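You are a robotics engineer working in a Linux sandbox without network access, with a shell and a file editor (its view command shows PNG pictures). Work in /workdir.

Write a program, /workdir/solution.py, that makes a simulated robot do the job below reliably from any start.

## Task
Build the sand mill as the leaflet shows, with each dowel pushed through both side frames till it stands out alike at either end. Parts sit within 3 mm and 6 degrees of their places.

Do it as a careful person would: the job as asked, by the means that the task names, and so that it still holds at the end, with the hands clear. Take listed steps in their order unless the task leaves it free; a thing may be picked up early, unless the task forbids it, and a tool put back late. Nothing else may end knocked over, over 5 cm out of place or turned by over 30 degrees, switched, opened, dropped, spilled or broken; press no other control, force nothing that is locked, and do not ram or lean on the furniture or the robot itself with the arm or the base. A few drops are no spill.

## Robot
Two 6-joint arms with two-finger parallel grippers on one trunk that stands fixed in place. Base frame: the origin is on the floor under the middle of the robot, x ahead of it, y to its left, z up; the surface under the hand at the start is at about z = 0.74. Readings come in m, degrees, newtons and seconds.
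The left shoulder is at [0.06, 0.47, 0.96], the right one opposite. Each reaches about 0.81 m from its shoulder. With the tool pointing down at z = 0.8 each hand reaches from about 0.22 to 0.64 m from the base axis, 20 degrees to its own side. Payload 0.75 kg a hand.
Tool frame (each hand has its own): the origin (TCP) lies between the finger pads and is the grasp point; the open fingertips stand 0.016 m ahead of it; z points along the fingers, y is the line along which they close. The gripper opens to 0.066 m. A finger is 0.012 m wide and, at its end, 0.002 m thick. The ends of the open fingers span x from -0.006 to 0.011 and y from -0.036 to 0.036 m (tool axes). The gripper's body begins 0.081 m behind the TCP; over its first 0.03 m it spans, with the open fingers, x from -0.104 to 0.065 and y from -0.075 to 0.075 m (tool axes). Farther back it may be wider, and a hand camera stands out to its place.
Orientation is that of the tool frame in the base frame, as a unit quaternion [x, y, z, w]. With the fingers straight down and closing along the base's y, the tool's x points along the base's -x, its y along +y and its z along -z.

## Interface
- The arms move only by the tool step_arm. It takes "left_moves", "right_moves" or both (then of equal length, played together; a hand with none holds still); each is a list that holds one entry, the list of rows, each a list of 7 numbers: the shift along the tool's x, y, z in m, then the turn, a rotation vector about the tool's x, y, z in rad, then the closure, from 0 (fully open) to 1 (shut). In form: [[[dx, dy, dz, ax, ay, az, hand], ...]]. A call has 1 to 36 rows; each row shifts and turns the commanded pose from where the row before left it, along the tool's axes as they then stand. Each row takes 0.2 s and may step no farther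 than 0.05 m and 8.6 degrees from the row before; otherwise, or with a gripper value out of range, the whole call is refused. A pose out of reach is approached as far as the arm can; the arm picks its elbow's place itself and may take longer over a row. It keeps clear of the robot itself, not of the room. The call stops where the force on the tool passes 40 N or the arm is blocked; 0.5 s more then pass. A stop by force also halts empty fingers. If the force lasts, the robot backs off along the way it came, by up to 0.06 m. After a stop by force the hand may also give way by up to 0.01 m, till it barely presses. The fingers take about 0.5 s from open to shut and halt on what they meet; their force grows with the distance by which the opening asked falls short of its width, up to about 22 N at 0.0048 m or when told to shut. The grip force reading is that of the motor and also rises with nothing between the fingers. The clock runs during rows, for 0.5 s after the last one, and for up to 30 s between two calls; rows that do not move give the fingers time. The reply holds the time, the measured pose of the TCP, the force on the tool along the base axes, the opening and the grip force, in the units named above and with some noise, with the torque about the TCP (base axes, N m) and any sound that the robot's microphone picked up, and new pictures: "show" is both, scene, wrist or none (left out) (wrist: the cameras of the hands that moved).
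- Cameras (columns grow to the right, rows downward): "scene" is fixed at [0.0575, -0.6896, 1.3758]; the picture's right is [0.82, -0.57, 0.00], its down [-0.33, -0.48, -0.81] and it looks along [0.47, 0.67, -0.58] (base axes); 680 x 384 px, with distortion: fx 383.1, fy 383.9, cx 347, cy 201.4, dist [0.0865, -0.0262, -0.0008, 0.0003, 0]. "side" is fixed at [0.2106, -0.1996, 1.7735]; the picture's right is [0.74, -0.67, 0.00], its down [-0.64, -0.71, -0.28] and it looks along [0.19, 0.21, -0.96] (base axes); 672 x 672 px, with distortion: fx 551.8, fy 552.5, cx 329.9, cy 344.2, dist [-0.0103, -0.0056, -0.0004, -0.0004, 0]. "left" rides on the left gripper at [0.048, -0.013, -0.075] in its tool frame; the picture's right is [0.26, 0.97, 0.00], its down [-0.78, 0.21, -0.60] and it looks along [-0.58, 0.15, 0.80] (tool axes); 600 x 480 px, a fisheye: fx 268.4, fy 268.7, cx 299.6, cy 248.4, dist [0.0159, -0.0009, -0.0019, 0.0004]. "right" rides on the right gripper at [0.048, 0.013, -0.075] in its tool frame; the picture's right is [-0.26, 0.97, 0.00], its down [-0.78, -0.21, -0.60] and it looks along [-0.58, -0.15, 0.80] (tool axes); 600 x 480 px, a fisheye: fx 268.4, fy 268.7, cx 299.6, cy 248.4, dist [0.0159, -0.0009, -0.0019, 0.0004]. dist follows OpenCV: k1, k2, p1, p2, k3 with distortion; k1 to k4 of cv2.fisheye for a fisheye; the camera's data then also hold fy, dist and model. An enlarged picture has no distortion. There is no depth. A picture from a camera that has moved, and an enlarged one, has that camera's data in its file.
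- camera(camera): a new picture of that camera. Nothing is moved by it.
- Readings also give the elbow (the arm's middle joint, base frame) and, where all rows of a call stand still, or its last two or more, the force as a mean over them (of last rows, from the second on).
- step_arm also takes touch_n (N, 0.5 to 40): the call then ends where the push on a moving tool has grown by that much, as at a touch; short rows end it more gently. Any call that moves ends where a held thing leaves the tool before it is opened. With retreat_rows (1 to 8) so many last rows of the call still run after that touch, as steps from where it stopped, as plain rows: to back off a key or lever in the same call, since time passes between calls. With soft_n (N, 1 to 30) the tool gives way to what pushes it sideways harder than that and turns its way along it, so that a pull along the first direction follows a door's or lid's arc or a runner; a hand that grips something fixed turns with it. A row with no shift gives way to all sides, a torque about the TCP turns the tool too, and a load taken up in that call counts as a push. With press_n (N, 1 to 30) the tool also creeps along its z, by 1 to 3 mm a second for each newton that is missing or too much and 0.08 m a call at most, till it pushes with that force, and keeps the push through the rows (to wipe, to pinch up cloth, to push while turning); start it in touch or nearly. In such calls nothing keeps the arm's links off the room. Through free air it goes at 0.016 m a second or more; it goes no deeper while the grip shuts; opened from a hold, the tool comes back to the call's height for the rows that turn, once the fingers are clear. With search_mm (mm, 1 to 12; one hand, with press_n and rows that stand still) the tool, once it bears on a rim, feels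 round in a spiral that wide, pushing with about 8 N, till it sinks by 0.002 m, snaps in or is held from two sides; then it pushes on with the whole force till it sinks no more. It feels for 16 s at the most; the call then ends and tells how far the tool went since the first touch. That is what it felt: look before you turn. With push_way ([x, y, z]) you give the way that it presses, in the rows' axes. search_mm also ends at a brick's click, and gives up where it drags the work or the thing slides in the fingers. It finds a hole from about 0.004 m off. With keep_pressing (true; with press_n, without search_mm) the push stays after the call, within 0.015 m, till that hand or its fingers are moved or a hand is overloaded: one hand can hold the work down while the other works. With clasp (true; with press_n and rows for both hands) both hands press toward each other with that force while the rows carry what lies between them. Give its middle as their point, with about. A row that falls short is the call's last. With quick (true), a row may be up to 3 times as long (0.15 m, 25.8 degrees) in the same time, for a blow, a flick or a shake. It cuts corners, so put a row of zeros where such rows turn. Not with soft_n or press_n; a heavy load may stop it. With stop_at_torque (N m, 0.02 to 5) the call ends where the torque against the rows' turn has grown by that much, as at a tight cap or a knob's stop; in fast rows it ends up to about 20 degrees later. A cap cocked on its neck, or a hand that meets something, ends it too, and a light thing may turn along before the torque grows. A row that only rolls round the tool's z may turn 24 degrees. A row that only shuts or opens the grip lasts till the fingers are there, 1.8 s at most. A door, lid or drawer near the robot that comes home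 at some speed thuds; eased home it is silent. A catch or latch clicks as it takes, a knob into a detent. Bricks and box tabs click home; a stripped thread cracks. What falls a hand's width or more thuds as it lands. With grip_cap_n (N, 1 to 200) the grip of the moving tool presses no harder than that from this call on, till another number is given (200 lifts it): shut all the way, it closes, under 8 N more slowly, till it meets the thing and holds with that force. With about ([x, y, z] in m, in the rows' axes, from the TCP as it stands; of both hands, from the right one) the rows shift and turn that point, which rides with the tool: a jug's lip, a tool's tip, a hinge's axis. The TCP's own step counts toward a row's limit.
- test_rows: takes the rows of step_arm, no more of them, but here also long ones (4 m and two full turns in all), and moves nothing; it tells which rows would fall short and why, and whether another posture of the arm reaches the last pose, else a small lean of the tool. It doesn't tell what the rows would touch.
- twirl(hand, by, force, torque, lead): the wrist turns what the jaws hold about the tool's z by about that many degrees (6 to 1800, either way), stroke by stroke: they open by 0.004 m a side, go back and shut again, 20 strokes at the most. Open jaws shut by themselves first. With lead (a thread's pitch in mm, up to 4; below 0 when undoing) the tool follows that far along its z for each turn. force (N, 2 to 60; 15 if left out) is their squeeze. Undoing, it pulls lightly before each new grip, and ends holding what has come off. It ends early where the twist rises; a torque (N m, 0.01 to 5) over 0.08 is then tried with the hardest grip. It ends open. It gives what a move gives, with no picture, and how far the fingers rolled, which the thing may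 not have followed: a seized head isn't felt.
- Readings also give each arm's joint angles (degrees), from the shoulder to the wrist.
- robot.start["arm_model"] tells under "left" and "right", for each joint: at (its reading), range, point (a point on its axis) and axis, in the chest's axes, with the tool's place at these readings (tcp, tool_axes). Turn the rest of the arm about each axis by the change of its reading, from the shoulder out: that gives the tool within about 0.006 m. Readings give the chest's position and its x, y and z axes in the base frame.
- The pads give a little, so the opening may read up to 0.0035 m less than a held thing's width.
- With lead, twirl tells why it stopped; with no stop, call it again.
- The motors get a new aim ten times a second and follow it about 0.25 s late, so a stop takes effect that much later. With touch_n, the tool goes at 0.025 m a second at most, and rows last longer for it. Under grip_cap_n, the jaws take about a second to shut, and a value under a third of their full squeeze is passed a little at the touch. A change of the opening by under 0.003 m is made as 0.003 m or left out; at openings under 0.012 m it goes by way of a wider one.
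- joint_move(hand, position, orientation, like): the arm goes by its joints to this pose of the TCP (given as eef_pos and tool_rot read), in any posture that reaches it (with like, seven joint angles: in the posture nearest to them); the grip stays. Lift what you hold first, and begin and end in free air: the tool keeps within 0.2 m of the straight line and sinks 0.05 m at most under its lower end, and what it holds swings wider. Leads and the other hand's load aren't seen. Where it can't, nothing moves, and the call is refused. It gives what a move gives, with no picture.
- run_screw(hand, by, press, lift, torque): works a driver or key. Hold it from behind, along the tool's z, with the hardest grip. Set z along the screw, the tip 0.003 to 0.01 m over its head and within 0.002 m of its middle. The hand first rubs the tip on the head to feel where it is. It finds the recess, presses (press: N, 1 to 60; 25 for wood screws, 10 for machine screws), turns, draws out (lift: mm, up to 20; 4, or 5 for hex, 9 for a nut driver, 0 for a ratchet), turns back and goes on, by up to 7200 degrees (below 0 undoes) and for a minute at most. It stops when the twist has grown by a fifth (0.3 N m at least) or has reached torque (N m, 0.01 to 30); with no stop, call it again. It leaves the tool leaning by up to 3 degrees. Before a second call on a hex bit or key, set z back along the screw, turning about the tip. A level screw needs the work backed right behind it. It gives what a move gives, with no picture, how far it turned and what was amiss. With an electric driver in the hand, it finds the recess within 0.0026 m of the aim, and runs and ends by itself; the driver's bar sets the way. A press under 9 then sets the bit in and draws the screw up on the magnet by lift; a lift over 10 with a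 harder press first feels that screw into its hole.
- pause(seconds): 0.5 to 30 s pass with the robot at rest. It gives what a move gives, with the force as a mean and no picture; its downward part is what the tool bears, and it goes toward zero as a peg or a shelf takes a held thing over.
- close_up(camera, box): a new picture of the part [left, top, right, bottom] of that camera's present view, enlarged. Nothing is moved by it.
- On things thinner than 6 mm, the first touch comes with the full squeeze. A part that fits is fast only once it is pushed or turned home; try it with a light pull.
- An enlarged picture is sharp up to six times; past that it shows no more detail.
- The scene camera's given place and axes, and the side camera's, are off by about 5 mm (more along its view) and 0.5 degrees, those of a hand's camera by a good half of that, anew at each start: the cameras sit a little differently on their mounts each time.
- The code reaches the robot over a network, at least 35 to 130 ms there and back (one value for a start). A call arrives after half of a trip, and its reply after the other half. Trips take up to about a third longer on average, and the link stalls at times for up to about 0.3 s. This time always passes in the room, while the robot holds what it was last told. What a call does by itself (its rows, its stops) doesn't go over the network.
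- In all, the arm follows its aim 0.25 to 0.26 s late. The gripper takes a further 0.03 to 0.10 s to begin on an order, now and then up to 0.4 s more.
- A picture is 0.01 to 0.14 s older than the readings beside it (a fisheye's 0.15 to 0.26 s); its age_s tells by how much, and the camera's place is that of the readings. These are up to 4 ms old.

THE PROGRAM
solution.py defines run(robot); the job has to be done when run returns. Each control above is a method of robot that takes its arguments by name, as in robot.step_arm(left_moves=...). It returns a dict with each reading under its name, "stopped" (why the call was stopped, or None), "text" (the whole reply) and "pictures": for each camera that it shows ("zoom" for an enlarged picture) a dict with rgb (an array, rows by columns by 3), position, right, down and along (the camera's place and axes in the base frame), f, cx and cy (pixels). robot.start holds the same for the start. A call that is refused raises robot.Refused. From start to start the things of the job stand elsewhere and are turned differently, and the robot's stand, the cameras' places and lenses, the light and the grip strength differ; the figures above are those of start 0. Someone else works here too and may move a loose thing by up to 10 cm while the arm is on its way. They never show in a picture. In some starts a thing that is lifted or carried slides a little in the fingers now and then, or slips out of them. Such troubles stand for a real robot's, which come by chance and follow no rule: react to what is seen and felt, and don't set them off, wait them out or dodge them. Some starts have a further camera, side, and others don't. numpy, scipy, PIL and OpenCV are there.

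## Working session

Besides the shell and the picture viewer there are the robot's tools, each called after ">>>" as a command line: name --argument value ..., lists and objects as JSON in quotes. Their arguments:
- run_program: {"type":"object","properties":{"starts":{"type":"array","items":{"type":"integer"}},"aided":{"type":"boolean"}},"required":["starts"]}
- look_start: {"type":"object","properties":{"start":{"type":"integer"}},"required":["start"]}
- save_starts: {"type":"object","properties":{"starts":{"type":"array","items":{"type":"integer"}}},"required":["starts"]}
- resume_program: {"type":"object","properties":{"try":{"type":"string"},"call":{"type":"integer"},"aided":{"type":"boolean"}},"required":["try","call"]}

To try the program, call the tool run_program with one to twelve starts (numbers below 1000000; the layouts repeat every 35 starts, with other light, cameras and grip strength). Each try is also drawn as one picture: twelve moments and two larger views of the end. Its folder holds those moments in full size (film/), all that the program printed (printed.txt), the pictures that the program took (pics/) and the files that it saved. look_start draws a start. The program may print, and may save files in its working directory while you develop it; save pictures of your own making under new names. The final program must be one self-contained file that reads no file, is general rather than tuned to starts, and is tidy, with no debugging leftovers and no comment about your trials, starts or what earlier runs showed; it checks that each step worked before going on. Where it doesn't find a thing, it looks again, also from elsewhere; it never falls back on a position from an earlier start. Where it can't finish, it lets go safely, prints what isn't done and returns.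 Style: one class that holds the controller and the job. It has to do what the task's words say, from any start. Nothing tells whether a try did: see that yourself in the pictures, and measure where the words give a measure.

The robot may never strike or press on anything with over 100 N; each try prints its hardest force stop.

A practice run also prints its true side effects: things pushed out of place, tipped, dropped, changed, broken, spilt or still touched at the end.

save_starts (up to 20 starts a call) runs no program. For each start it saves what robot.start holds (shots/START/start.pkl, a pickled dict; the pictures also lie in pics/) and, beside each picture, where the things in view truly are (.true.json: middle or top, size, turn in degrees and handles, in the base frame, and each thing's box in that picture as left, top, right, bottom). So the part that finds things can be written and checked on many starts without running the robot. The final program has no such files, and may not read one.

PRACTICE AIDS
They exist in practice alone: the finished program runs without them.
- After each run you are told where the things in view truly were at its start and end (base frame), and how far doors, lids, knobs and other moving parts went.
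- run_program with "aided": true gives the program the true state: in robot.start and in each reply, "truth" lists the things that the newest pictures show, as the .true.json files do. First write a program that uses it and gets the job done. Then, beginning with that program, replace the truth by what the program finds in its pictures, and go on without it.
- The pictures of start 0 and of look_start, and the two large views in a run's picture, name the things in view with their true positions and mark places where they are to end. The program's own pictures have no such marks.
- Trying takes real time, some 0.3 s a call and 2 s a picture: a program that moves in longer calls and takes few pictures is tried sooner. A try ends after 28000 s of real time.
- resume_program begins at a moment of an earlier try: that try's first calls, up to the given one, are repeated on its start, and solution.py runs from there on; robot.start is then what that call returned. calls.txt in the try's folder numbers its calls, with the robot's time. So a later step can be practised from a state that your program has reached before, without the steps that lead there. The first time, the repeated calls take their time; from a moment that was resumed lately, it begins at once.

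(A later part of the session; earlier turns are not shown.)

```bash
cd /workdir && cat src/k_run.py && cat src/a_head.py
```

```text
    def assemble(self):
        """Does the steps of the leaflet that are still to do."""
        if self.missing(*HOLDS):
            self.survey()
        if not self.fitted:
            self.place_base()
            back = inv(self.place("base"))
            self.frames = sorted(NAMES["frame"], key=lambda name: self.place(name)[0, 3])
            self.dowels = sorted(NAMES["dowel"], key=lambda name: norm((back @ self.place(name))[:3, 3]))
            self.first_side = np.sign((back @ self.place(self.frames[0]))[1, 3])

        def on(part, x=0, y=0, z=0):
            return lambda: self.place(part) @ shift(x, y, z)

        steps = [(self.seat, "tray", on("base", z=-12), 12, ["base"], "base"),
                 (self.seat, self.frames[0], on("base", y=25 * self.first_side), 11, ["base"], "base"),
                 (self.seat, self.frames[1], on("base", y=-25 * self.first_side), 11, ["base"], "base"),
                 (self.axle, self.dowels[0], "low axle", "yellow"),
                 (self.axle, self.dowels[1], "high axle", "red"),
                 (self.seat, "deck", lambda: self.across_frames(0, 140), 27, self.frames, "base"),
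                 (self.pin, self.dowels[2], "low pin"),
                 (self.pin, self.dowels[3], "high pin"),
                 (self.seat, "hopper", on("deck", -14, 0, -6), 12, ["deck"], "deck"),
                 (self.seat, "sieve", on("hopper", z=37), 7, ["deck", "hopper"], "hopper")]
        for step, name, *details in steps:
            if name not in self.fitted:
                step(name, *details)
        self.settle("hopper", "sieve")

    # ------------------------------------------------------------ setbacks

    def withdraw(self, hand):
        """Takes a hand out of a narrow place, the way that it came."""
        name = self.held(hand)
        if name in self.fitted:
            return self.let_go(hand, "base", 30 if name in self.dowels else 110)
        if name is None:
            if self.closure[hand] == 1:
                self.set_opening(hand, self.opening[hand] + SLACK, 3)
            way = -self.place(hand)[:3, 2]
        elif name in self.dowels and self.gaps(hand, self.q[hand], boxes_of([(SITE, self.place("base"))])) < -0.04:
            way = -self.place(name)[:3, 1]
        else:
            way = Z
        tools = pose(np.arange(0, 0.121, 0.01)[:, None] * way) @ self.place(hand)
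        q = self.joints(hand, tools)
        reach = np.isfinite(q).all(1).cumprod().sum()
        gaps = self.gaps(hand, q[:reach], self.obstacles(hand)).clip(max=0.015)
        if gaps.argmax():
            self.line(hand, tools[gaps.argmax()], 0.15, False)

    def empty_hands(self):
        """Sets down what the hands hold: properly if that can be done, else just as it is."""
        for hand in HANDS:
            name = self.held(hand)
            try:
                if name:
                    self.put_aside(name, self.holder if name in WHEELS else None)
            except Setback:
                if self.dropped(hand) or self.parent[name] not in HANDS:
                    raise
                self.lay_down(self.parent[name])
                self.lost.add(name)

    def dropped(self, hand):
        """Whether the part that a hand should hold is gone."""
        return bool(self.held(hand)) and self.opening[hand] < min(self.gripped[hand] / 3, 2)

    def recover(self, suspects, again):
        """After a setback: frees the hands, and finds out where everything is."""
        self.aim, self.firm = dict.fromkeys(HANDS), set()
        self.take(self.robot.pause(seconds=1.0))
        self.lost.update(name for name in suspects if name in self.kind and self.parent[name] not in HANDS)
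        for hand in filter(self.dropped, HANDS):
            name = self.held(hand)
            self.attach(name, "base" if name in self.fitted else None)
            self.loosen(name, self.jolt(name))
            if name not in self.fitted:
                self.local[name][2, 3] = TABLE_TOP
                self.lost.add(name)
        for hand in HANDS:
            self.limit_grip(hand, 200)
        for hand in sorted(HANDS, key=lambda hand: self.held(hand) not in self.dowels):
            self.withdraw(hand)
        for hand in HANDS:
            name = self.held(hand)
            if name in suspects:
                self.loosen(name, self.jolt(name))
                if not self.held(OTHER[hand]) and self.watch(OTHER[hand], self.place(name)[:3, 3], [name]):
                    self.look(OTHER[hand], name)
                again |= self.look(hand, name)[0] is False
        if self.fitted:
            self.jostled(2, 2)
        self.find_lost()
        if again or any(self.held(hand) in (*WHEELS, *self.dowels) for hand in HANDS):
            self.empty_hands()
            self.find_lost()
        if not self.missing(*HOLDS) and not any(map(self.held, HANDS)):
            self.review()
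            self.settle()

    def find_lost(self):
        while self.lost:
            name = min(self.lost)
            self.find(name)
            self.lost.discard(name)

    def build(self):
        """Builds the mill, and takes the work up again after setbacks. True if it is done."""
        setbacks = []
        while sum(done == len(self.fitted) for done, _ in setbacks) < 8 and len(setbacks) < 25:
            try:
                if setbacks:
                    self.recover(setbacks[-1][1][1:], setbacks.count(setbacks[-1]) > 1)
                self.assemble()
                return True
            except (Setback, self.robot.Refused) as error:
                print("Setback:", error.args[0])
                say('SETBACK',error.args,[f.name for f in traceback.extract_tb(error.__traceback__)][1:])
                setbacks.append((len(self.fitted), error.args))
            except Failure as error:
                print("Giving up:", error)
                break
        return False

    def finish(self):
        """Sets down what the hands still hold, and takes them out of the way."""
        for step in (*(partial(self.withdraw, hand) for hand in HANDS), self.empty_hands,
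                     *(partial(self.step_aside, hand) for hand in HANDS)):
            try:
                step()
            except (Setback, self.robot.Refused) as error:
                print("While clearing away:", error.args[0])


def run(robot):
    mill = SandMill(robot)
    done = mill.build()
    mill.finish()
    if not done:
        parts = [name for kind in HOLDS for name in NAMES.get(kind, [kind]) if name not in ("base", *mill.fitted)]
        print("Not done:", ", ".join(parts) or "the last check of the mill")
"""Builds the sand mill with two arms and their hand cameras.

Pictures are matched against models of the parts. One Kalman filter keeps the poses of all parts
together with the errors of both arms, so that each picture also calibrates the arm that took it.
"""
from functools import partial
from itertools import product

import cv2
import numpy as np
from scipy.sparse.csgraph import dijkstra
from scipy.spatial import ConvexHull
from scipy.spatial.transform import Rotation

cv2.setNumThreads(1)
MM = 1e-3
DEG = np.pi / 180
X, Y, Z = np.eye(3)
TABLE_TOP = 0.74


# ---------------------------------------------------------------- rigid motions
# Poses are 4 x 4 matrices; most of these functions also take stacks of them.

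def spin(axis, angle):
    """The turn about axis 0, 1 or 2."""
    turn = np.zeros(np.shape(angle) + (3, 3))
    a, b = (axis + 1) % 3, (axis + 2) % 3
    turn[..., axis, axis] = 1
    turn[..., a, a] = turn[..., b, b] = np.cos(angle)
    turn[..., b, a] = np.sin(angle)
    turn[..., a, b] = -turn[..., b, a]
    return turn


def pose(place=(0, 0, 0), turn=np.eye(3)):
    T = np.zeros(np.broadcast_shapes(np.shape(place)[:-1], turn.shape[:-2]) + (4, 4))
    T[..., :3, :3], T[..., :3, 3], T[..., 3, 3] = turn, place, 1
    return T


def shift(x=0, y=0, z=0):
    """A pure shift, given in millimetres."""
    return pose(np.stack(np.broadcast_arrays(x, y, z), -1) * MM)


def about(axis, degrees):
    return pose(turn=spin(axis, np.asarray(degrees) * DEG))


def inv(T):
    back = np.swapaxes(T[..., :3, :3], -1, -2)
    return pose(-(back @ T[..., :3, 3:])[..., 0], back)


def apply(T, points):
    moved = np.asarray(points) @ np.swapaxes(T[..., :3, :3], -1, -2)
    return moved + (T[..., :3, 3] if np.ndim(points) == 1 else T[..., None, :3, 3])


def exp(step):
    """The pose of a six-vector of shift and rotation vector."""
    return pose(step[..., :3], Rotation.from_rotvec(step[..., 3:]).as_matrix())


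def log(T):
    return np.concatenate([T[..., :3, 3], Rotation.from_matrix(T[..., :3, :3]).as_rotvec()], -1)


def adjoint(T):
    """Maps a small motion given in T's own axes to the axes that T is given in."""
    A = np.zeros((6, 6))
    A[:3, :3] = A[3:, 3:] = T[:3, :3]
    A[:3, 3:] = np.cross(T[:3, 3], T[:3, :3].T).T
    return A


def norm(v):
    return np.sqrt(np.einsum("...i,...i", v, v))


def unit(v):
    return v / np.maximum(norm(v), 1e-12)[..., None]


def nearest(turns, T):
    """The one of these turns that is most like the pose's."""
    return turns[np.einsum("kij,ij->k", turns[:, :3, :3], T[:3, :3]).argmax()]


def spread(mm, degrees):
    """A six-by-six covariance from deviations of place and turn (one value or three each)."""
    return np.diag(np.r_[np.broadcast_to(mm, 3) * MM, np.broadcast_to(degrees, 3) * DEG] ** 2)
```

```bash
cd /workdir && cat src/e_core.py src/f_sight.py
```

```text
# ---------------------------------------------------------------- the controller and the job

MODEL_ERROR = spread(0.15, 0.12)
CLEARANCE, LIFT = 22 * MM, 30 * MM
EVIDENCE = 0.6


class Setback(Exception):
    """A step didn't go as planned. The message may be followed by the name of a part that has to be looked for."""


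class Failure(Exception):
    """The job can't be finished."""


class SandMill:
    def __init__(self, robot):
        self.robot = robot
        self.dice = np.random.default_rng(0)
        self.parent, self.local, self.block, self.kind = {}, {}, {}, {}
        self.cover = np.zeros((0, 0))
        self.q, self.opening, self.offsets = {}, {}, {}
        self.aim, self.closure, self.resting, self.firm = {}, {}, {}, set()
        self.shoulder, self.table_tone, self.lens = {}, {}, {}
        self.hold, self.gripped, self.grip_cap = {}, {}, dict.fromkeys(HANDS, 200)
        self.lost = set()
        self.frames, self.dowels, self.fitted = [], [], {}
        self.site, self.holder, self.first_side, self.reserved = None, None, 1, []
        self.table, self.unknown = ConvexHull(GROUND.reshape(-1, 3)[:, :2]).equations, 190
        start = robot.start
        for hand in HANDS:
            picture = start["pictures"][hand]
            axes = Rotation.from_matrix(np.array([picture[k] for k in ("right", "down", "along")]).T).as_matrix()
            shoulder = np.add(start["chest position"], start["arm_model"][hand]["point"][1])
            self.shoulder[hand], self.offsets[hand], self.lens[hand] = shoulder, np.zeros(6), picture
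            self.add(hand + " stand", None, pose(shoulder), spread(4, 0.4))
            self.add(hand + " arm", hand + " stand", np.eye(4), np.diag(([0.5, 0.5, 0.5, 2, 1.5, 2] * np.array(DEG)) ** 2))
            self.add(hand, hand + " arm", np.eye(4), spread(0.35, 0.1))
            self.q[hand] = self.posture(start, hand)
            mount = inv(pose(shoulder) @ forward(self.q[hand])) @ pose(picture["position"], axes)
            self.add(hand + " camera", hand, mount, spread((2.5, 2.5, 3.5), 0.35))
            self.aim[hand], self.closure[hand], self.resting[hand] = None, 0.0, self.q[hand]
        self.take(start)

    # ------------------------------------------------------------ what is known
    # Stands, arms, hands, cameras and parts form a tree of poses. Each has six numbers in the filter:
    # a small motion in its own axes or, for an arm, the errors of its six joints.

    def add(self, name, parent, T, doubt, kind=None):
        if name not in self.block:
            self.block[name] = slice(len(self.cover), len(self.cover) + 6)
            self.cover = np.pad(self.cover, (0, 6))
        block = self.block[name]
        self.cover[block], self.cover[:, block] = 0, 0
        self.cover[block, block] = doubt
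        self.parent[name], self.local[name] = parent, T
        if kind:
            self.kind[name] = kind

    def place(self, name):
        return np.eye(4) if name is None else self.place(self.parent[name]) @ self.local[name]

    def rates(self, name, seen_from=None):
        """How the pose of one thing, seen from another, changes with the numbers in the filter."""
        if name is None:
            return np.zeros((6, len(self.cover)))
        rates = adjoint(inv(self.local[name])) @ self.rates(self.parent[name])
        rates[:, self.block[name]] = jacobian(self.q[name[:-4]]) if name.endswith(" arm") else np.eye(6)
        if seen_from:
            rates -= adjoint(inv(self.place(name)) @ self.place(seen_from)) @ self.rates(seen_from)
        return rates

    def doubt(self, name, seen_from=None):
        rates = self.rates(name, seen_from)
        return rates @ self.cover @ rates.T

    def loosen(self, name, doubt):
        self.cover[self.block[name], self.block[name]] += doubt

    def learn(self, rates, matrix, vector):
        """Takes in a measurement, given as an information matrix and vector."""
        across = self.cover @ rates.T
        gain = across @ np.linalg.inv(np.eye(len(rates)) + matrix @ rates @ across)
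        self.cover = self.cover - gain @ matrix @ across.T
        self.cover = (self.cover + self.cover.T) / 2
        change = gain @ vector
        for name, block in self.block.items():
            if name.endswith(" arm"):
                self.offsets[name[:-4]] += change[block]
                self.local[name] = forward(self.q[name[:-4]] + self.offsets[name[:-4]])
            else:
                self.local[name] = self.local[name] @ exp(change[block])

    def attach(self, name, parent):
        """From now on the part moves with that parent."""
        change = np.eye(len(self.cover))
        change[self.block[name]] = self.rates(name, parent)
        self.local[name], self.parent[name] = inv(self.place(parent)) @ self.place(name), parent
        self.cover = change @ self.cover @ change.T

    def turn_round(self, name):
        """Names the axes of a part that is the same both ways round the other way."""
        change = np.eye(len(self.cover))
        change[self.block[name], self.block[name]] = adjoint(about(2, 180))
        self.local[name], self.cover = self.local[name] @ about(2, 180), change @ self.cover @ change.T

    def held(self, hand):
        return next((name for name in self.kind if self.parent[name] == hand), None)

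    def carried_by(self, name, carrier):
        return name is not None and (name == carrier or self.carried_by(self.parent[name], carrier))

    def posture(self, reply, hand):
        """The joint angles, made finer with the reading of the tool's pose."""
        q = np.delete(reply[hand + "_joint angles"], 2) * JOINT_SIGNS[hand] * DEG
        read = pose(reply[hand + "_eef_pos"] - self.shoulder[hand],
                    Rotation.from_quat(reply[hand + "_tool_rot"]).as_matrix())
        rates = jacobian(q)
        weighted = rates.T @ np.linalg.inv(spread(0.1, 0.04))
        return q + np.linalg.solve(weighted @ rates + np.eye(6) / (0.035 * DEG) ** 2,
                                   weighted @ log(inv(forward(q)) @ read))

    def take(self, reply):
        """Takes in the readings. What is left of an arm's error fades as the arm moves on."""
        self.reply = reply
        for hand in HANDS:
            q, block = self.posture(reply, hand), self.block[hand]
            keep = np.exp(-np.abs(q - self.q[hand]).sum() / 0.8)
            self.cover[block] *= keep
            self.cover[:, block] *= keep
            self.loosen(hand, (1 - keep ** 2) * spread(0.35, 0.1) + spread(0.05, 0.015))
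            self.local[hand] = exp(keep * log(self.local[hand]))
            self.local[hand + " arm"] = forward(q + self.offsets[hand])
            self.q[hand], self.opening[hand] = q, reply[hand + "_opening"] / MM

    def joints(self, hand, T):
        """The joint readings at which the tool truly has that pose."""
        return backward(inv(self.place(hand + " stand")) @ T @ inv(self.local[hand])) - self.offsets[hand]

    def tool(self, hand, q):
        return self.place(hand + " stand") @ forward(q + self.offsets[hand]) @ self.local[hand]

    # ------------------------------------------------------------ moving the arms

    def anchor(self, hand):
        """Sets the commanded pose anew where it isn't known, at the place where the arm is."""
        aim = aims_for(self.q[hand], 0)
        self.take(self.robot.joint_move(hand=hand, position=(aim[:3, 3] + self.shoulder[hand]).tolist(),
                                        orientation=Rotation.from_matrix(aim[:3, :3]).as_quat().tolist()))
        self.aim[hand], self.resting[hand] = aim, self.q[hand]

    def send(self, aims, **options):
        """Plays poses for one or both hands. An arm that has none is asked to stay where it is;
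        if it creeps away from there, its commanded pose must lie farther that way."""
        count = max(len(poses) for poses in aims.values())
        moves, self.firm = {}, self.firm - {*aims}
        for hand in (hand for hand in HANDS if hand not in self.firm):
            if hand not in aims and self.resting[hand] is not None:
                creep = log(inv(forward(self.resting[hand])) @ forward(self.q[hand]))
                if options or self.aim[hand] is None or norm(creep[:3]) < 0.7 * MM:
                    continue
                self.aim[hand] = self.aim[hand] @ exp(creep * 1.5 * MM / norm(creep[:3]))
                say('   creep',hand,creep[:3]/MM)
            if self.aim[hand] is None:
                self.anchor(hand)
            poses = aims[hand] if hand in aims else aims_for(self.q[hand][None], 0)
            poses = np.concatenate([self.aim[hand][None], poses, np.repeat(poses[-1:], count - len(poses), 0)])
            moves[hand + "_moves"] = [np.c_[log(inv(poses[:-1]) @ poses[1:]), [self.closure[hand]] * count].tolist()]
            self.aim[hand], self.resting[hand] = poses[-1], None if hand in aims else self.q[hand]
        self.take(self.robot.step_arm(**moves, **options))
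        if self.reply["stopped"]:
            self.aim, self.resting, self.firm = dict.fromkeys(HANDS), dict(self.q), set()
            raise Setback(f"the arm {self.reply['stopped']}")

    def follow(self, hand, path, speed=1.0, free=True):
        """Runs from the present posture along a path of postures, starting and ending softly.
        Where the tool comes to rest in free air tells how far off the commanded pose is."""
        path = np.vstack([self.q[hand], path])
        lengths = pace(path, speed)
        if lengths[-1] > 30:
            path = resample(path, lengths, np.linspace(0, lengths[-1], 81))
            self.follow(hand, path[1:41], speed, free)
            return self.follow(hand, path[41:], speed, free)
        ramp = 1 + int(np.ceil(min(2.5, np.sqrt(lengths[-1]))))
        rate = np.convolve(np.ones(int(np.ceil(lengths[-1] + 1e-6))), np.ones(ramp))
        rows = resample(path, lengths, np.r_[0, np.cumsum(rate)] / rate.sum() * lengths[-1])
        way = np.clip(np.diff(rows, axis=0) * (rate.sum() / rate)[:, None] / (0.08 * DEG), -1, 1)
        self.send({hand: aims_for(rows[1:], way)[[*range(len(way)), -1]]})
        miss = log(inv(forward(path[-1])) @ forward(self.q[hand]))
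        if free and (norm(miss[:3]) > 8 * MM or norm(miss[3:]) > 3 * DEG):
            self.aim[hand] = None
            raise Setback(f"the {hand} arm fell short")
        if free:
            limit = np.repeat([2 * MM, 0.4 * DEG], 3)
            self.aim[hand] = self.aim[hand] @ exp((0.3 if lengths[-1] > 3 else 0.12) * np.clip(miss, -limit, limit))

    def line(self, hand, T, speed=1.0, free=True):
        path = self.joints(hand, straight(self.place(hand), T, 12))
        if not np.isfinite(path).all() or np.abs(np.diff(path, axis=0)).max() > 25 * DEG:
            raise Setback("a straight move leads out of reach")
        self.follow(hand, path[1:], speed, free)

    def trim(self, hand, T, mm=1.2, speed=0.3):
        """A short move through free air, repeated while the tool comes to rest farther off than that."""
        for _ in range(4):
            if norm((self.place(hand) - T)[:3, 3]) > mm * MM or norm(log(inv(T) @ self.place(hand))[3:]) > mm * DEG:
                self.line(hand, T, speed)

    def set_opening(self, hand, opening, rows=2):
        """Stands still with the fingers that many millimetres apart (None: as they are)."""
        if opening is not None:
            self.closure[hand] = float(np.clip(1 - opening / FULL_OPENING, 0, 1))
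        self.send({hand: np.repeat(aims_for(self.q[hand][None], 0), rows, 0)})
        self.resting[hand] = self.q[hand]

    def stand_firm(self, hand, T):
        """Leaves a hand commanded to that pose, so that it resists a push instead of settling where it is pushed to."""
        self.send({hand: aims_for(self.joints(hand, T)[None], 0)})
        self.firm.add(hand)

    def play(self, paths):
        """Runs one or both hands through a few poses that lie close together, one a row."""
        aims = {}
        for hand, tools in paths.items():
            q = np.vstack([self.q[hand], self.joints(hand, tools)])
            if not np.abs(np.diff(q, axis=0)).max() < 6 * DEG:
                raise Setback("a small move leads out of reach")
            aims[hand] = aims_for(q[1:], np.clip(np.diff(q, axis=0) / (0.05 * DEG), -1, 1))[[*range(len(tools)), -1]]
        self.send(aims)

    def limit_grip(self, hand, newtons):
        """Held lightly, a part can turn between the pads and follow the hole that it is pushed into."""
        if self.grip_cap[hand] == newtons:
            return
        if self.resting[OTHER[hand]] is None and OTHER[hand] not in self.firm:
            self.set_opening(OTHER[hand], None, 1)
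        self.send({hand: np.repeat(aims_for(self.q[hand][None], 0), 2, 0)}, grip_cap_n=newtons)
        self.resting[hand], self.grip_cap[hand] = self.q[hand], newtons

    def press(self, hand, force):
        """Leans on what the tool touches with that force (base axes), and eases off again."""
        q = self.q[hand]
        lean = COMPLIANCE * (jacobian(q)[:3].T @ (force @ self.place(hand)[:3, :3]))
        share = np.array([0.2, 0.4, 0.6, 0.8, 1, 1, 1])[:, None]
        self.send({hand: aims_for(q + share * lean, np.clip(lean / (0.3 * DEG), -1, 1))})
        self.set_opening(hand, None)

    # ------------------------------------------------------------ looking

    def arm_shapes(self, hand):
        """The fingers, the palm and the links of an arm, each with its pose."""
        stand = self.place(hand + " stand")
        turns, elbow = chain(self.q[hand] + self.offsets[hand])[:2]
        return hand_shapes(hand, self.place(hand), self.opening[hand]) + [
            (LINK, stand @ pose(elbow, turns[2])), (LINK, stand @ pose(turn=turns[1]))]

    def screens(self, hand, camera, but=()):
        """All that may hide something from a hand's camera at that pose."""
        back, own = inv(camera), self.local[hand + " camera"]
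        bodies = [(FINGERS[s]["solids"], inv(own) @ shift(y=s * self.opening[hand] / 2), 2 * MM) for s in (1, -1)]
        bodies += [(form["solids"], back @ T, 2 * MM) for form, T in self.arm_shapes(OTHER[hand])]
        return bodies + [(SHAPES[kind]["solids"], back @ self.place(name), 0.3 * MM)
                         for name, kind in self.kind.items() if name not in but]

    def develop(self, hand, picture):
        tone = tones(picture["rgb"])
        if hand not in self.table_tone:
            self.table_tone[hand] = table_tone(picture, tone, self.place(hand + " camera"))
        exposure = np.float32([0, 0, 0 if picture.get("model") == "fisheye" else 0.2])
        return dict(picture, hand=hand, tone=tone - self.table_tone[hand] + exposure)

    def slip(self, name, mm, degrees):
        """The spread of a held part's motion between the pads, in its own axes."""
        change = adjoint(inv(self.local[name]) @ shift(3.5, 0, 11))
        return change @ spread(mm * np.array([1, 0.2, 1]), degrees * np.array([0.5, 1, 0.5])) @ change.T

    def jolt(self, name):
        """The spread of a part's pose after a slip or a knock."""
        if self.parent[name] in HANDS:
            return self.slip(name, 7, 10)
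        if self.parent[name] is not None:
            return spread(2, 2)
        roll = np.r_[np.cross(Y, self.place(name)[2, :3]) * 0.028, Y] * 15 * DEG * (self.kind[name] in WHEELS)
        return self.upright(self.place(name), (6, 6, 0.3), (0.2, 0.2, 5)) + np.outer(roll, roll)

    def match(self, picture, name):
        """Measures a part in a picture just taken. True if it is there, False if not, None if out of sight."""
        camera, form = picture["hand"] + " camera", SHAPES[self.kind[name]]
        guess, doubt = inv(self.place(camera)) @ self.place(name), self.doubt(name, camera) + MODEL_ERROR
        screens = self.screens(picture["hand"], self.place(camera), but=[name])
        found = self.last_fit = refit(picture, form, guess, doubt, self.jolt(name), screens)
        if found is None:
            return None
        if found["share"] < (0.3 if np.trace(doubt[:3, :3]) < (8 * MM) ** 2 else 0.55) or found["surprise"] > 25:
            return False
        if found["jolted"]:
            self.loosen(name, self.jolt(name))
        self.absorb(name, camera, found)
        return True

    def absorb(self, name, camera, found):
        """Takes a fit into the filter, blurred by what the models may be off; a large step is taken in two."""
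        sight, change = np.r_[inv(found["pose"])[:3, 3] - found["middle"], 0, 0, 0], adjoint(pose(found["middle"]))
        error = change @ (spread(0.1, 0.1) + 0.003 ** 2 * np.outer(sight, sight)) @ change.T
        blur = np.linalg.inv(np.eye(6) + found["matrix"] @ error)
        for weight in (0.03, 1):
            step = log(inv(self.place(name)) @ self.place(camera) @ found["pose"])
            if weight == 1 or norm(step[3:]) > 1.5 * DEG:
                self.learn(self.rates(name, camera), weight * blur @ found["matrix"],
                           weight * blur @ (found["vector"] + found["matrix"] @ step))

    def look(self, hand, *names, close=False, at=None):
        """Measures parts with a hand's camera, and tells for each what match does.
        Then it looks closer at each of them, or at all around one point."""
        for arm in HANDS:
            self.loosen(arm, spread(0.1, 0.03))
        whole = self.develop(hand, self.robot.camera(camera=hand)["pictures"][hand])
        seen = [self.match(whole, name) for name in names]
        found = [name for name, there in zip(names, seen) if there]
        for name in found if close else ():
            self.look_closer(hand, apply(self.place(name), SHAPES[self.kind[name]]["points"]), [name])
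        if at is not None and found:
            self.look_closer(hand, at + 0.03 * np.vstack([np.eye(3), -np.eye(3)]), found)
        return seen

    def look_closer(self, hand, points, names):
        """Measures parts in an enlarged picture of these points, unless they are large enough as they are."""
        lens, points = self.lens[hand], apply(inv(self.place(hand + " camera")), points)
        pixels = project(lens, points[in_view(lens, points)])
        if len(pixels) < 4 or np.ptp(pixels, axis=0).max() > 260:
            return
        half = max(np.ptp(pixels, axis=0).max() / 2 + 12, 60)
        middle = np.clip((pixels.min(0) + pixels.max(0)) / 2, half, np.array(lens["rgb"].shape[1::-1]) - half - 1)
        box = [int(v) for v in (*(middle - half), *(middle + half))]
        picture = self.develop(hand, self.robot.close_up(camera=hand, box=box)["pictures"]["zoom"])
        for name in names:
            self.match(picture, name)

    def insight(self, hand, tool, name):
        """How much a picture from that pose of the tool would tell about a part."""
        camera = tool @ self.local[hand + " camera"]
        seen = marks(self.lens[hand], SHAPES[self.kind[name]], inv(camera) @ self.place(name),
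                     self.screens(hand, camera, but=[name]), 200)
        if seen is None:
            return 0.0
        matrix = seen["rate"].T @ seen["rate"] / max(1, len(seen["rate"]) / 40)
        return 0.5 * np.linalg.slogdet(np.eye(6) + spread(1, 1) @ np.linalg.solve(np.eye(6) + matrix @ MODEL_ERROR, matrix))[1]

    def viewpoints(self, hand, focus, names, keep_clear=()):
        """Postures from which a hand's camera shows these parts well, the best first; with no parts, new ones from afar."""
        ranges = ((-180, 10, -180, 180), (180, 85, 180, 280)) if names else ((-180, 0, -180, 280), (180, 50, 180, 400))
        azimuth, tilt, roll, distance = self.dice.uniform(*ranges, (1500, 4)).T
        eye = self.local[hand + " camera"][:3, 3] / MM
        tools = pose(focus) @ pointing(azimuth, tilt, roll) @ shift(0.15 * distance - eye[0], -eye[1], -distance - eye[2])
        if names:
            tools[0] = self.place(hand)
        q = self.joints(hand, tools)
        cost = strain(q) + 0.3 * np.abs(np.abs(q - self.q[hand]).max(1) - (0 if names else 1.2))
        some = np.argsort(cost)[:min(300, np.isfinite(cost).sum())]
        if len(some):
            some = some[self.gaps(hand, q[some], self.obstacles(hand, more=keep_clear)) > CLEARANCE][:40]
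        gain = [sum(self.insight(hand, tools[k], name) for name in names) for k in some]
        return q[some[np.argsort(cost[some] - gain)]]
```

```bash
cd /workdir && cat src/h_handle.py src/h_site.py
```

```text
    # ------------------------------------------------------------ handling parts

    def travel(self, hand, stops):
        for stop in stops:
            path = between(self.q[hand], stop, 16)
            narrow = self.gaps(hand, path, self.obstacles(hand)).min() < 0.7 * CLEARANCE
            self.follow(hand, path[1:], 0.5 if narrow else 1)

    def go(self, hand, goal, make_way=True):
        """Moves an arm through free air to a posture. The other arm steps aside if it has to."""
        if np.allclose(goal, self.q[hand], atol=0.7 * DEG):
            return
        if not np.isfinite(goal).all():
            raise Setback(f"the {hand} arm is too short")
        stops = self.route(hand, goal, 1 if make_way else 3)
        if stops is None and make_way:
            self.step_aside(OTHER[hand], hand_shapes(hand, self.tool(hand, goal), FULL_OPENING))
            stops = self.route(hand, goal)
        if stops is None:
            raise Setback(f"the {hand} arm finds no way")
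        self.travel(hand, stops)

    def step_aside(self, hand, keep_clear=()):
        """Takes an arm out of the other's way. A load stays over the table, on the arm's own side."""
        if hand in self.firm:
            return
        if not self.held(hand):
            return self.go(hand, PARKED[hand], False)
        places = self.dice.uniform((0.25, 0.15, 0.82), (0.55, 0.55, 1.05), (600, 3)) * [1, SIDE[hand], 1]
        q = self.joints(hand, pose(places, spin(2, self.dice.normal(0, 0.6, 600)) @ self.place(hand)[:3, :3]))
        q = q[np.isfinite(strain(q))]
        gap = self.gaps(hand, q, self.obstacles(hand, more=keep_clear))
        cost = strain(q) + self.load_risk(hand, q) + 0.5 * np.abs(q - self.q[hand]).max(1) - 50 * gap
        cost -= 8 * SIDE[hand] * self.tool(hand, q)[:, 1, 3]
        self.go(hand, q[cost.argmin()], False)

    def clear_for(self, hand, tools, opening):
        """Has the other arm step aside if it is near these poses of the tool."""
        other = OTHER[hand]
        if self.gaps(hand, self.joints(hand, tools), boxes_of(self.arm_shapes(other)), opening).min() < 1.5 * CLEARANCE:
            self.step_aside(other, [shape for tool in tools for shape in hand_shapes(hand, tool, FULL_OPENING)])

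    def watch(self, hand, focus, names, keep_clear=()):
        """Brings a hand to where it sees these parts well. False if it finds no such place."""
        if self.closure[hand] and not self.held(hand):
            self.set_opening(hand, FULL_OPENING)
        for k, q in enumerate(self.viewpoints(hand, focus, names, keep_clear)[:5]):
            stops = [] if np.allclose(q, self.q[hand], atol=0.7 * DEG) else self.route(hand, q, 1 + k // 2)
            if stops is not None:
                self.travel(hand, stops)
                return True
        return False

    def grip(self, hand, name, hold, grasp, askew=np.eye(4)):
        """Goes to a part, looking at it on the way in, and shuts the fingers on it."""
        width = HOLDS[self.kind[name]]["width"][hold]
        opening = min(width + SLACK, FULL_OPENING)
        back = self.joints(hand, self.place(name) @ grasp @ shift(z=-60))
        wide = self.gaps(hand, back, self.obstacles(hand), FULL_OPENING) > 8 * MM
        self.set_opening(hand, FULL_OPENING if wide else opening)
        self.go(hand, back, self.parent[name] not in HANDS)
        if not self.look(hand, name, close=True)[0]:
            raise Setback(f"the {name} isn't where it was", name)
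        self.set_opening(hand, opening)
        self.line(hand, self.place(name) @ grasp @ shift(z=-20), 0.5)
        if self.look(hand, name)[0] is False:
            raise Setback(f"the {name} isn't where it was", name)
        self.trim(hand, self.place(name) @ grasp, 1.5)
        self.set_opening(hand, 0, 4)
        if not width - 5 < self.opening[hand] < width + 3:
            raise Setback(f"the fingers missed the {name}", name)
        self.attach(name, hand)
        self.hold[hand], self.gripped[hand] = hold, self.opening[hand]
        square = grasp @ inv(askew)
        self.local[name] = exp(log(self.local[name] @ square) * [1, 0, 1, 0, 1, 0]) @ inv(square)
        self.loosen(name, spread(1, 1.5))
        if name in self.dowels and grasp[1, 3] > 0:
            self.turn_round(name)

    def check_hold(self, hand, mm=1.0, degrees=1.5):
        """Measures anew how the part lies in the fingers."""
        name = self.held(hand)
        self.loosen(name, self.slip(name, mm, degrees))
        if self.look(hand, name)[0] is False:
            raise Setback(f"the {name} has slipped", name)

    def pick(self, hand, name, hold, grasp, askew):
        self.clear_for(hand, self.place(name) @ grasp @ shift(z=[0, -60]), FULL_OPENING)
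        self.grip(hand, name, hold, grasp, askew)
        height = self.place(name)[2, 3] + LIFT
        for _ in range(2):
            if self.place(name)[2, 3] < height - 7 * MM:
                self.line(hand, pose((height - self.place(name)[2, 3]) * Z) @ self.place(hand), 0.2, False)
                self.check_hold(hand, 2, 3)

    def draw_back(self, hand, length):
        """Draws the tool straight back by so many millimetres, or as far as the arm can."""
        tools = self.place(hand) @ shift(z=-np.linspace(0, length, 12))
        q = self.joints(hand, tools)
        reach = np.cumprod(np.abs(np.diff(q, axis=0)).max(1) < 15 * DEG).sum()
        self.line(hand, tools[reach], 0.4)

    def let_go(self, hand, parent, back=50, steady=None):
        """Opens the fingers and draws them back. Loose between them, a part is first steadied at that pose."""
        name, width = self.held(hand), self.opening[hand] + 1
        tool = None if steady is None else self.bring(hand, steady)
        self.attach(name, parent)
        if steady is not None:
            self.set_opening(hand, width + 3.5)
            self.trim(hand, pose(2 * MM * Z) @ tool, 1.0, 0.1)
            self.local[name] = inv(self.place(parent)) @ steady
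        self.set_opening(hand, width + SLACK, 3)
        self.draw_back(hand, back)
        self.loosen(name, spread(0.7, 1))

    def hand_over(self, giver, value):
        """Passes a part to the other hand, in the air over the table."""
        name, taker = self.held(giver), OTHER[giver]
        kind, boxes = self.kind[name], self.obstacles(but=[name])
        cost = self.passes(kind, giver, inv(self.local[name]), self.opening[giver] + 1, value[taker])
        best = np.argsort(cost, None)[:min(24, np.isfinite(cost).sum())]
        turns, takes = np.unravel_index(best, cost.shape)
        grasps = symmetries(kind, 15)[turns] @ HOLDS[kind]["tool"][takes]
        places = pose(self.dice.uniform((0.26, -0.25, 0.8), (0.55, 0.25, 1.1), (12000, 3)),
                      Rotation.random(12000, self.dice).as_matrix())
        giving = self.joints(giver, places @ inv(self.local[name]) @ shift(z=[[0], [-50]]))
        ease = strain(giving).mean(0) + 0.3 * np.nan_to_num(np.abs(giving[0] - self.q[giver]).max(1))
        some = np.argsort(ease)[:min(2000, np.isfinite(ease).sum())]
        places, giving = places[some], giving[:, some]
        taking = self.joints(taker, places[:, None] @ grasps @ shift(z=[[[0]], [[-60]]]))
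        total = (ease[some] + 0.8 * self.load_risk(giver, giving[0]))[:, None] + strain(taking).mean(0) + cost.ravel()[best]
        total += 0.2 * np.nan_to_num(np.abs(taking[0] - PARKED[taker]).max(-1))
        total += np.where(np.abs(taking[0] - taking[1]).max(-1) < 30 * DEG, 0, np.inf)
        order = np.argsort(total, None)[:min(3000, np.isfinite(total).sum())]
        for first in range(0, len(order), 100):
            k, g = np.unravel_index(order[first:first + 100], total.shape)
            gap = np.minimum(self.gaps(giver, giving[:, k], boxes), self.gaps(taker, taking[:, k, g], boxes, FULL_OPENING))
            clear = np.flatnonzero(gap.min(0) > 1.3 * CLEARANCE)
            if len(clear):
                k, g = k[clear[0]], g[clear[0]]
                break
        else:
            raise Setback(f"the {name} can't be passed on")
        self.clear_for(giver, self.tool(giver, giving[:, k]), None)
        self.go(giver, giving[0, k])
        self.check_hold(giver)
        self.grip(taker, name, takes[g], grasps[g])
        self.set_opening(giver, self.opening[giver] + SLACK + 1, 3)
        self.draw_back(giver, 50)
        self.check_hold(taker, 2, 4)

    def fetch(self, name, value):
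        """Gets a part into a hand in one of the holds that are worth most. Gives the hand."""
        kind, free = self.kind[name], [hand for hand in HANDS if self.held(hand) in (None, name)]
        ahead = self.with_passes(kind, value, 2 * (len(free) - 1))
        if self.parent[name] not in HANDS:
            cost, hand, *grasp = self.best_grasp(name, ahead, free)
            if np.isinf(cost):
                raise Setback(f"the {name} is out of reach", name)
            self.pick(hand, name, *grasp)
        for rounds in (1, 0) if len(free) == 2 else ():
            hand = self.parent[name]
            if self.hold[hand] is None or value[hand][self.hold[hand]] > ahead[hand][self.hold[hand]]:
                ahead = self.with_passes(kind, value, rounds)
                self.hand_over(hand, ahead)
        return self.parent[name]

    def move(self, name, spots, costs=0):
        """Sets a part down on the table, at the handiest of these poses."""
        hand = self.fetch(name, self.worth(name, spots, LIFT * Z, extra=costs))
        goals = spots[:, None] @ symmetries(self.kind[name])
        cost = self.efforts(hand, self.bring(hand, goals), self.opening[hand] + 1, np.reshape(costs, (-1, 1)),
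                            self.obstacles(but=[name]), LIFT * Z)
        if np.isinf(cost.min()):
            self.hold[hand] = None
            raise Setback(f"there is no room to set the {name} down")
        goal = goals[np.unravel_index(cost.argmin(), cost.shape)]
        tools = self.bring(hand, shift(z=[0, 35]) @ goal)
        self.clear_for(hand, tools, None)
        self.go(hand, self.joints(hand, tools[1]))
        self.check_hold(hand)
        self.line(hand, self.bring(hand, shift(z=7) @ goal), 0.3)
        self.line(hand, self.bring(hand, shift(z=-1) @ goal), 0.1, False)
        self.let_go(hand, None)
        self.loosen(name, self.jolt(name) / 4)
        if self.look(hand, name, close=True)[0] is False:
            raise Setback(f"the {name} didn't stay where it was put", name)

    def put_aside(self, name, taker=None):
        """Sets a part down in a free place that the work doesn't need; for a taker, where that hand can pick it up."""
        kind = self.kind[name]
        rest, turn, _ = RESTING[kind][kind in ("frame", "deck", "dowel")]
        x, y, turns = np.meshgrid(np.arange(240, 640, 25), np.arange(-500, 501, 25), np.arange(0, 2 * turn + 1, 30)[:-1 if turn else 1])
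        spots = shift(x.ravel(), y.ravel(), TABLE_TOP / MM) @ about(2, turns.ravel()) @ rest
        points = apply(spots, SHAPES[kind]["points"])
        gap = box_gaps(points, boxes_of(self.things([name]) + self.reserved)).min(1)
        costs = 3 * np.maximum(1 - gap / 0.07, 0) ** 2 + 2 * norm(spots[:, :2, 3] - self.place(name)[:2, 3])
        costs[(gap < 0.02) | ~within(self.table, points, 0.04).all(1)] = np.inf
        tools = spots[:, None] @ symmetries(kind, 30) @ HOLDS[kind]["tool"][0]
        costs += np.min([strain(self.joints(hand, tools)) - 2 * tools[..., 2, 2] + 2 for hand in ([taker] if taker else HANDS)], (0, 2))
        some = np.argsort(costs)[:min(600, np.isfinite(costs).sum()):6]
        if taker:
            costs[some] += self.efforts(taker, tools[some], HOLDS[kind]["width"][0], 0, self.obstacles(but=[name]), LIFT * Z).min(1)
        self.move(name, spots[some], costs[some])

    def lay_down(self, hand):
        """Lets go of a load just above a free part of the table, whichever way it lies in the fingers."""
        name, count = self.held(hand), 3000
        tools = pointing(*self.dice.uniform((-180, 0, -180), (180, 90, 180), (count, 3)).T)
        points = apply(tools @ self.local[name], SHAPES[self.kind[name]]["points"])
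        places = np.c_[self.dice.uniform((0.25, -0.5), (0.6, 0.5), (count, 2)), TABLE_TOP + 6 * MM - points[..., 2].min(1)]
        tools = pose(places) @ tools
        q = self.joints(hand, shift(z=[[0], [40]]) @ tools)
        some = np.flatnonzero(np.isfinite(strain(q)).all(0))
        gap = box_gaps(points[some] + places[some, None], boxes_of(self.things([name]) + self.reserved)).min(1)
        cost = strain(q[0, some]) + self.load_risk(hand, q[0, some]) + 20 * places[some, 2] - 60 * gap
        cost[self.gaps(hand, q[0, some], self.obstacles(hand, [name]), self.opening[hand] + SLACK) < 8 * MM] += 100
        self.go(hand, q[1, some[cost.argmin()]])
        self.line(hand, tools[some[cost.argmin()]], 0.2, False)
        self.let_go(hand, None)

    # ------------------------------------------------------------ the building site

    def at_hand(self, wheel, hand):
        """Whether that hand can pick the wheel up by its discs, as it has to be held in the mill."""
        value = {hand: np.where(np.arange(len(HOLDS[wheel]["cost"])) == 0, 0, np.inf)}
        return self.best_grasp(wheel, value, [hand])[0] < 5

    def push_plan(self, site, hole, hands, boxes):
        """The best way to push a dowel into that hole with the base at that pose, while the other hand braces:
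        the cost, the pushing hand, the way that it pushes, and the room that both hands need."""
        braces, openings, extra = BRACES["pin" in hole]
        best = (np.inf, None, None, [])
        for hand, turn in product(hands, about(2, [0, 180])):
            way = (site @ turn)[:3, 1]
            tools = site @ shift(HOLES[hole][0], 0, HOLES[hole][1]) @ turn @ about(1, range(0, 360, 15)) @ PUSHING
            costs = self.efforts(hand, tools, 10, 0, boxes, 0.1 * way)
            cost, tool = np.sort(costs)[:2].mean(), tools[costs.argmin()]
            if cost < best[0]:
                room = [shape for back in (0, 0.035, 0.07, 0.1) for shape in hand_shapes(hand, pose(-back * way) @ tool, 24)]
                tools = site @ turn @ shift(y=5) @ braces
                costs = self.efforts(OTHER[hand], tools, openings - SLACK, extra, joined(boxes, boxes_of(room)), 0 * Z)
                room += hand_shapes(OTHER[hand], tools[costs.argmin()], openings[costs.argmin()])
                best = min(best, (cost + np.sort(costs)[:2].mean() / 2, hand, way, room), key=lambda plan: plan[0])
        return best

    def site_cost(self, site, holder, boxes, limit):
        """How hard the dowels are to put in with the base at that pose, and the room that the hands need for it."""
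        total, room = 0, []
        for hole, (x, z) in HOLES.items():
            cost, _, _, shapes = self.push_plan(site, hole, [OTHER[holder]] if "axle" in hole else HANDS, boxes)
            if "axle" in hole:
                tools = site @ shift(x, 0, z) @ symmetries("red") @ HOLDS["red"]["tool"][0]
                cost += np.sort(self.efforts(holder, tools, 38, 0, boxes, 0.1 * Z))[:2].mean()
            total, room = total + cost, room + shapes
            if total > limit:
                break
        return total, room

    def choose_site(self):
        """The pose for the base at which both hands can work well, with the least to be moved out of the way."""
        x, y, turn = np.meshgrid(np.arange(280, 481, 15), np.arange(-180, 181, 15), np.arange(0, 360, 15))
        sites = np.concatenate([self.place("base") @ about(2, [0, 180]),
                                shift(x.ravel(), y.ravel(), TABLE_TOP / MM + 18) @ about(2, turn.ravel())])
        fixed = self.things(["base", *self.standing()])
        rim = apply(sites, np.array([(x, y, -12) for x in range(-100, 101, 25) for y in (-55, 0, 55)]) * MM)
        gap = box_gaps(rim, boxes_of(fixed)).min(1)
        extra = 3 + 3 * np.maximum(1 - gap / 0.06, 0) ** 2
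        extra[:2] -= 3
        extra[2:][((gap < 0.015) | ~within(self.table, rim, 0.005).all(1))[2:]] = np.inf
        for name in self.standing():
            extra += 1.5 * (box_gaps(rim, boxes_of([(SHAPES[name], self.place(name))])).min(1) < 0.04)
        sites, extra = sites[np.isfinite(extra)], extra[np.isfinite(extra)]

        def ease(hand, hole, tools):
            tools = (sites @ shift(HOLES[hole][0], 0, HOLES[hole][1]))[:, None] @ tools
            return (strain(self.joints(hand, tools)) + 0.6 * (1 + tools[..., 2, 2])).min(1)

        ends = (about(2, [[0], [180]]) @ about(1, range(-45, 46, 15)) @ PUSHING).reshape(-1, 4, 4)
        tops = (about(2, [[0], [180]]) @ about(1, range(-20, 21, 20)) @ HOLDS["red"]["tool"][0]).reshape(-1, 4, 4)
        extra = np.array([extra + sum(2 * (not self.at_hand(wheel, holder)) for wheel in WHEELS) for holder in HANDS])
        bounds = extra + [sum(ease(holder, hole, tops) + ease(OTHER[holder], hole, ends) for hole in ("low axle", "high axle"))
                          for holder in HANDS]
        best, tried = (np.inf, None, None, None), 0
        for h, k in zip(*np.unravel_index(np.argsort(bounds, None), bounds.shape)):
            if bounds[h, k] + 0.7 > best[0] or (tried > 300 and np.isfinite(best[0])):
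                break
            mill = [(SHAPES["base"], sites[k]), *((SHAPES["frame"], sites[k] @ shift(y=y)) for y in (-25, 25))]
            poses, sizes = boxes_of([(SHAPES[self.kind[name]], self.place(name)) for name in self.kind
                                     if name not in ("base", *self.standing(), *NAMES["frame"])] + [(FURNITURE, np.eye(4))])
            boxes = joined((poses, sizes + 8 * MM * (sizes > 0)), boxes_of(mill))
            cost, room = self.site_cost(sites[k], HANDS[h], boxes, best[0] - extra[h, k])
            tried += 1
            if cost + extra[h, k] < best[0]:
                best = (cost + extra[h, k], sites[k], HANDS[h], room)
        say('SITE',round(best[0],1),best[1] is not None and mmdeg(best[1])[[0,1,5]],best[2],'tried',tried,'of',np.isfinite(bounds).sum())
        if best[1] is None:
            raise Setback("there is no room to build the mill")
        _, self.site, self.holder, room = best
        self.reserved = [*room, (SITE, self.site)]
        self.orient_base(self.site)

    def clear_site(self):
        """Moves the parts aside that stand where the mill or the hands will be."""
        for name in self.standing():
            if box_gaps(apply(self.place(name), SHAPES[name]["points"]), boxes_of(self.reserved)).min() < 0.01:
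                self.put_aside(name, self.holder if name in WHEELS else None)

    def place_base(self):
        for _ in range(4):
            if self.parent["base"] is None:
                self.choose_site()
                self.clear_site()
                if np.allclose(self.site, self.place("base"), atol=0.01):
                    return
                self.review()
                self.clear_site()
            x, y, turn = np.array(np.meshgrid((0, -8, 8), (0, -8, 8), (0, -5, 5))).reshape(3, -1)
            self.move("base", self.site @ shift(x, y) @ about(2, turn), 0.3 * (np.abs(x) + np.abs(y) + np.abs(turn)))
        raise Setback("the base doesn't come to a good place")
```

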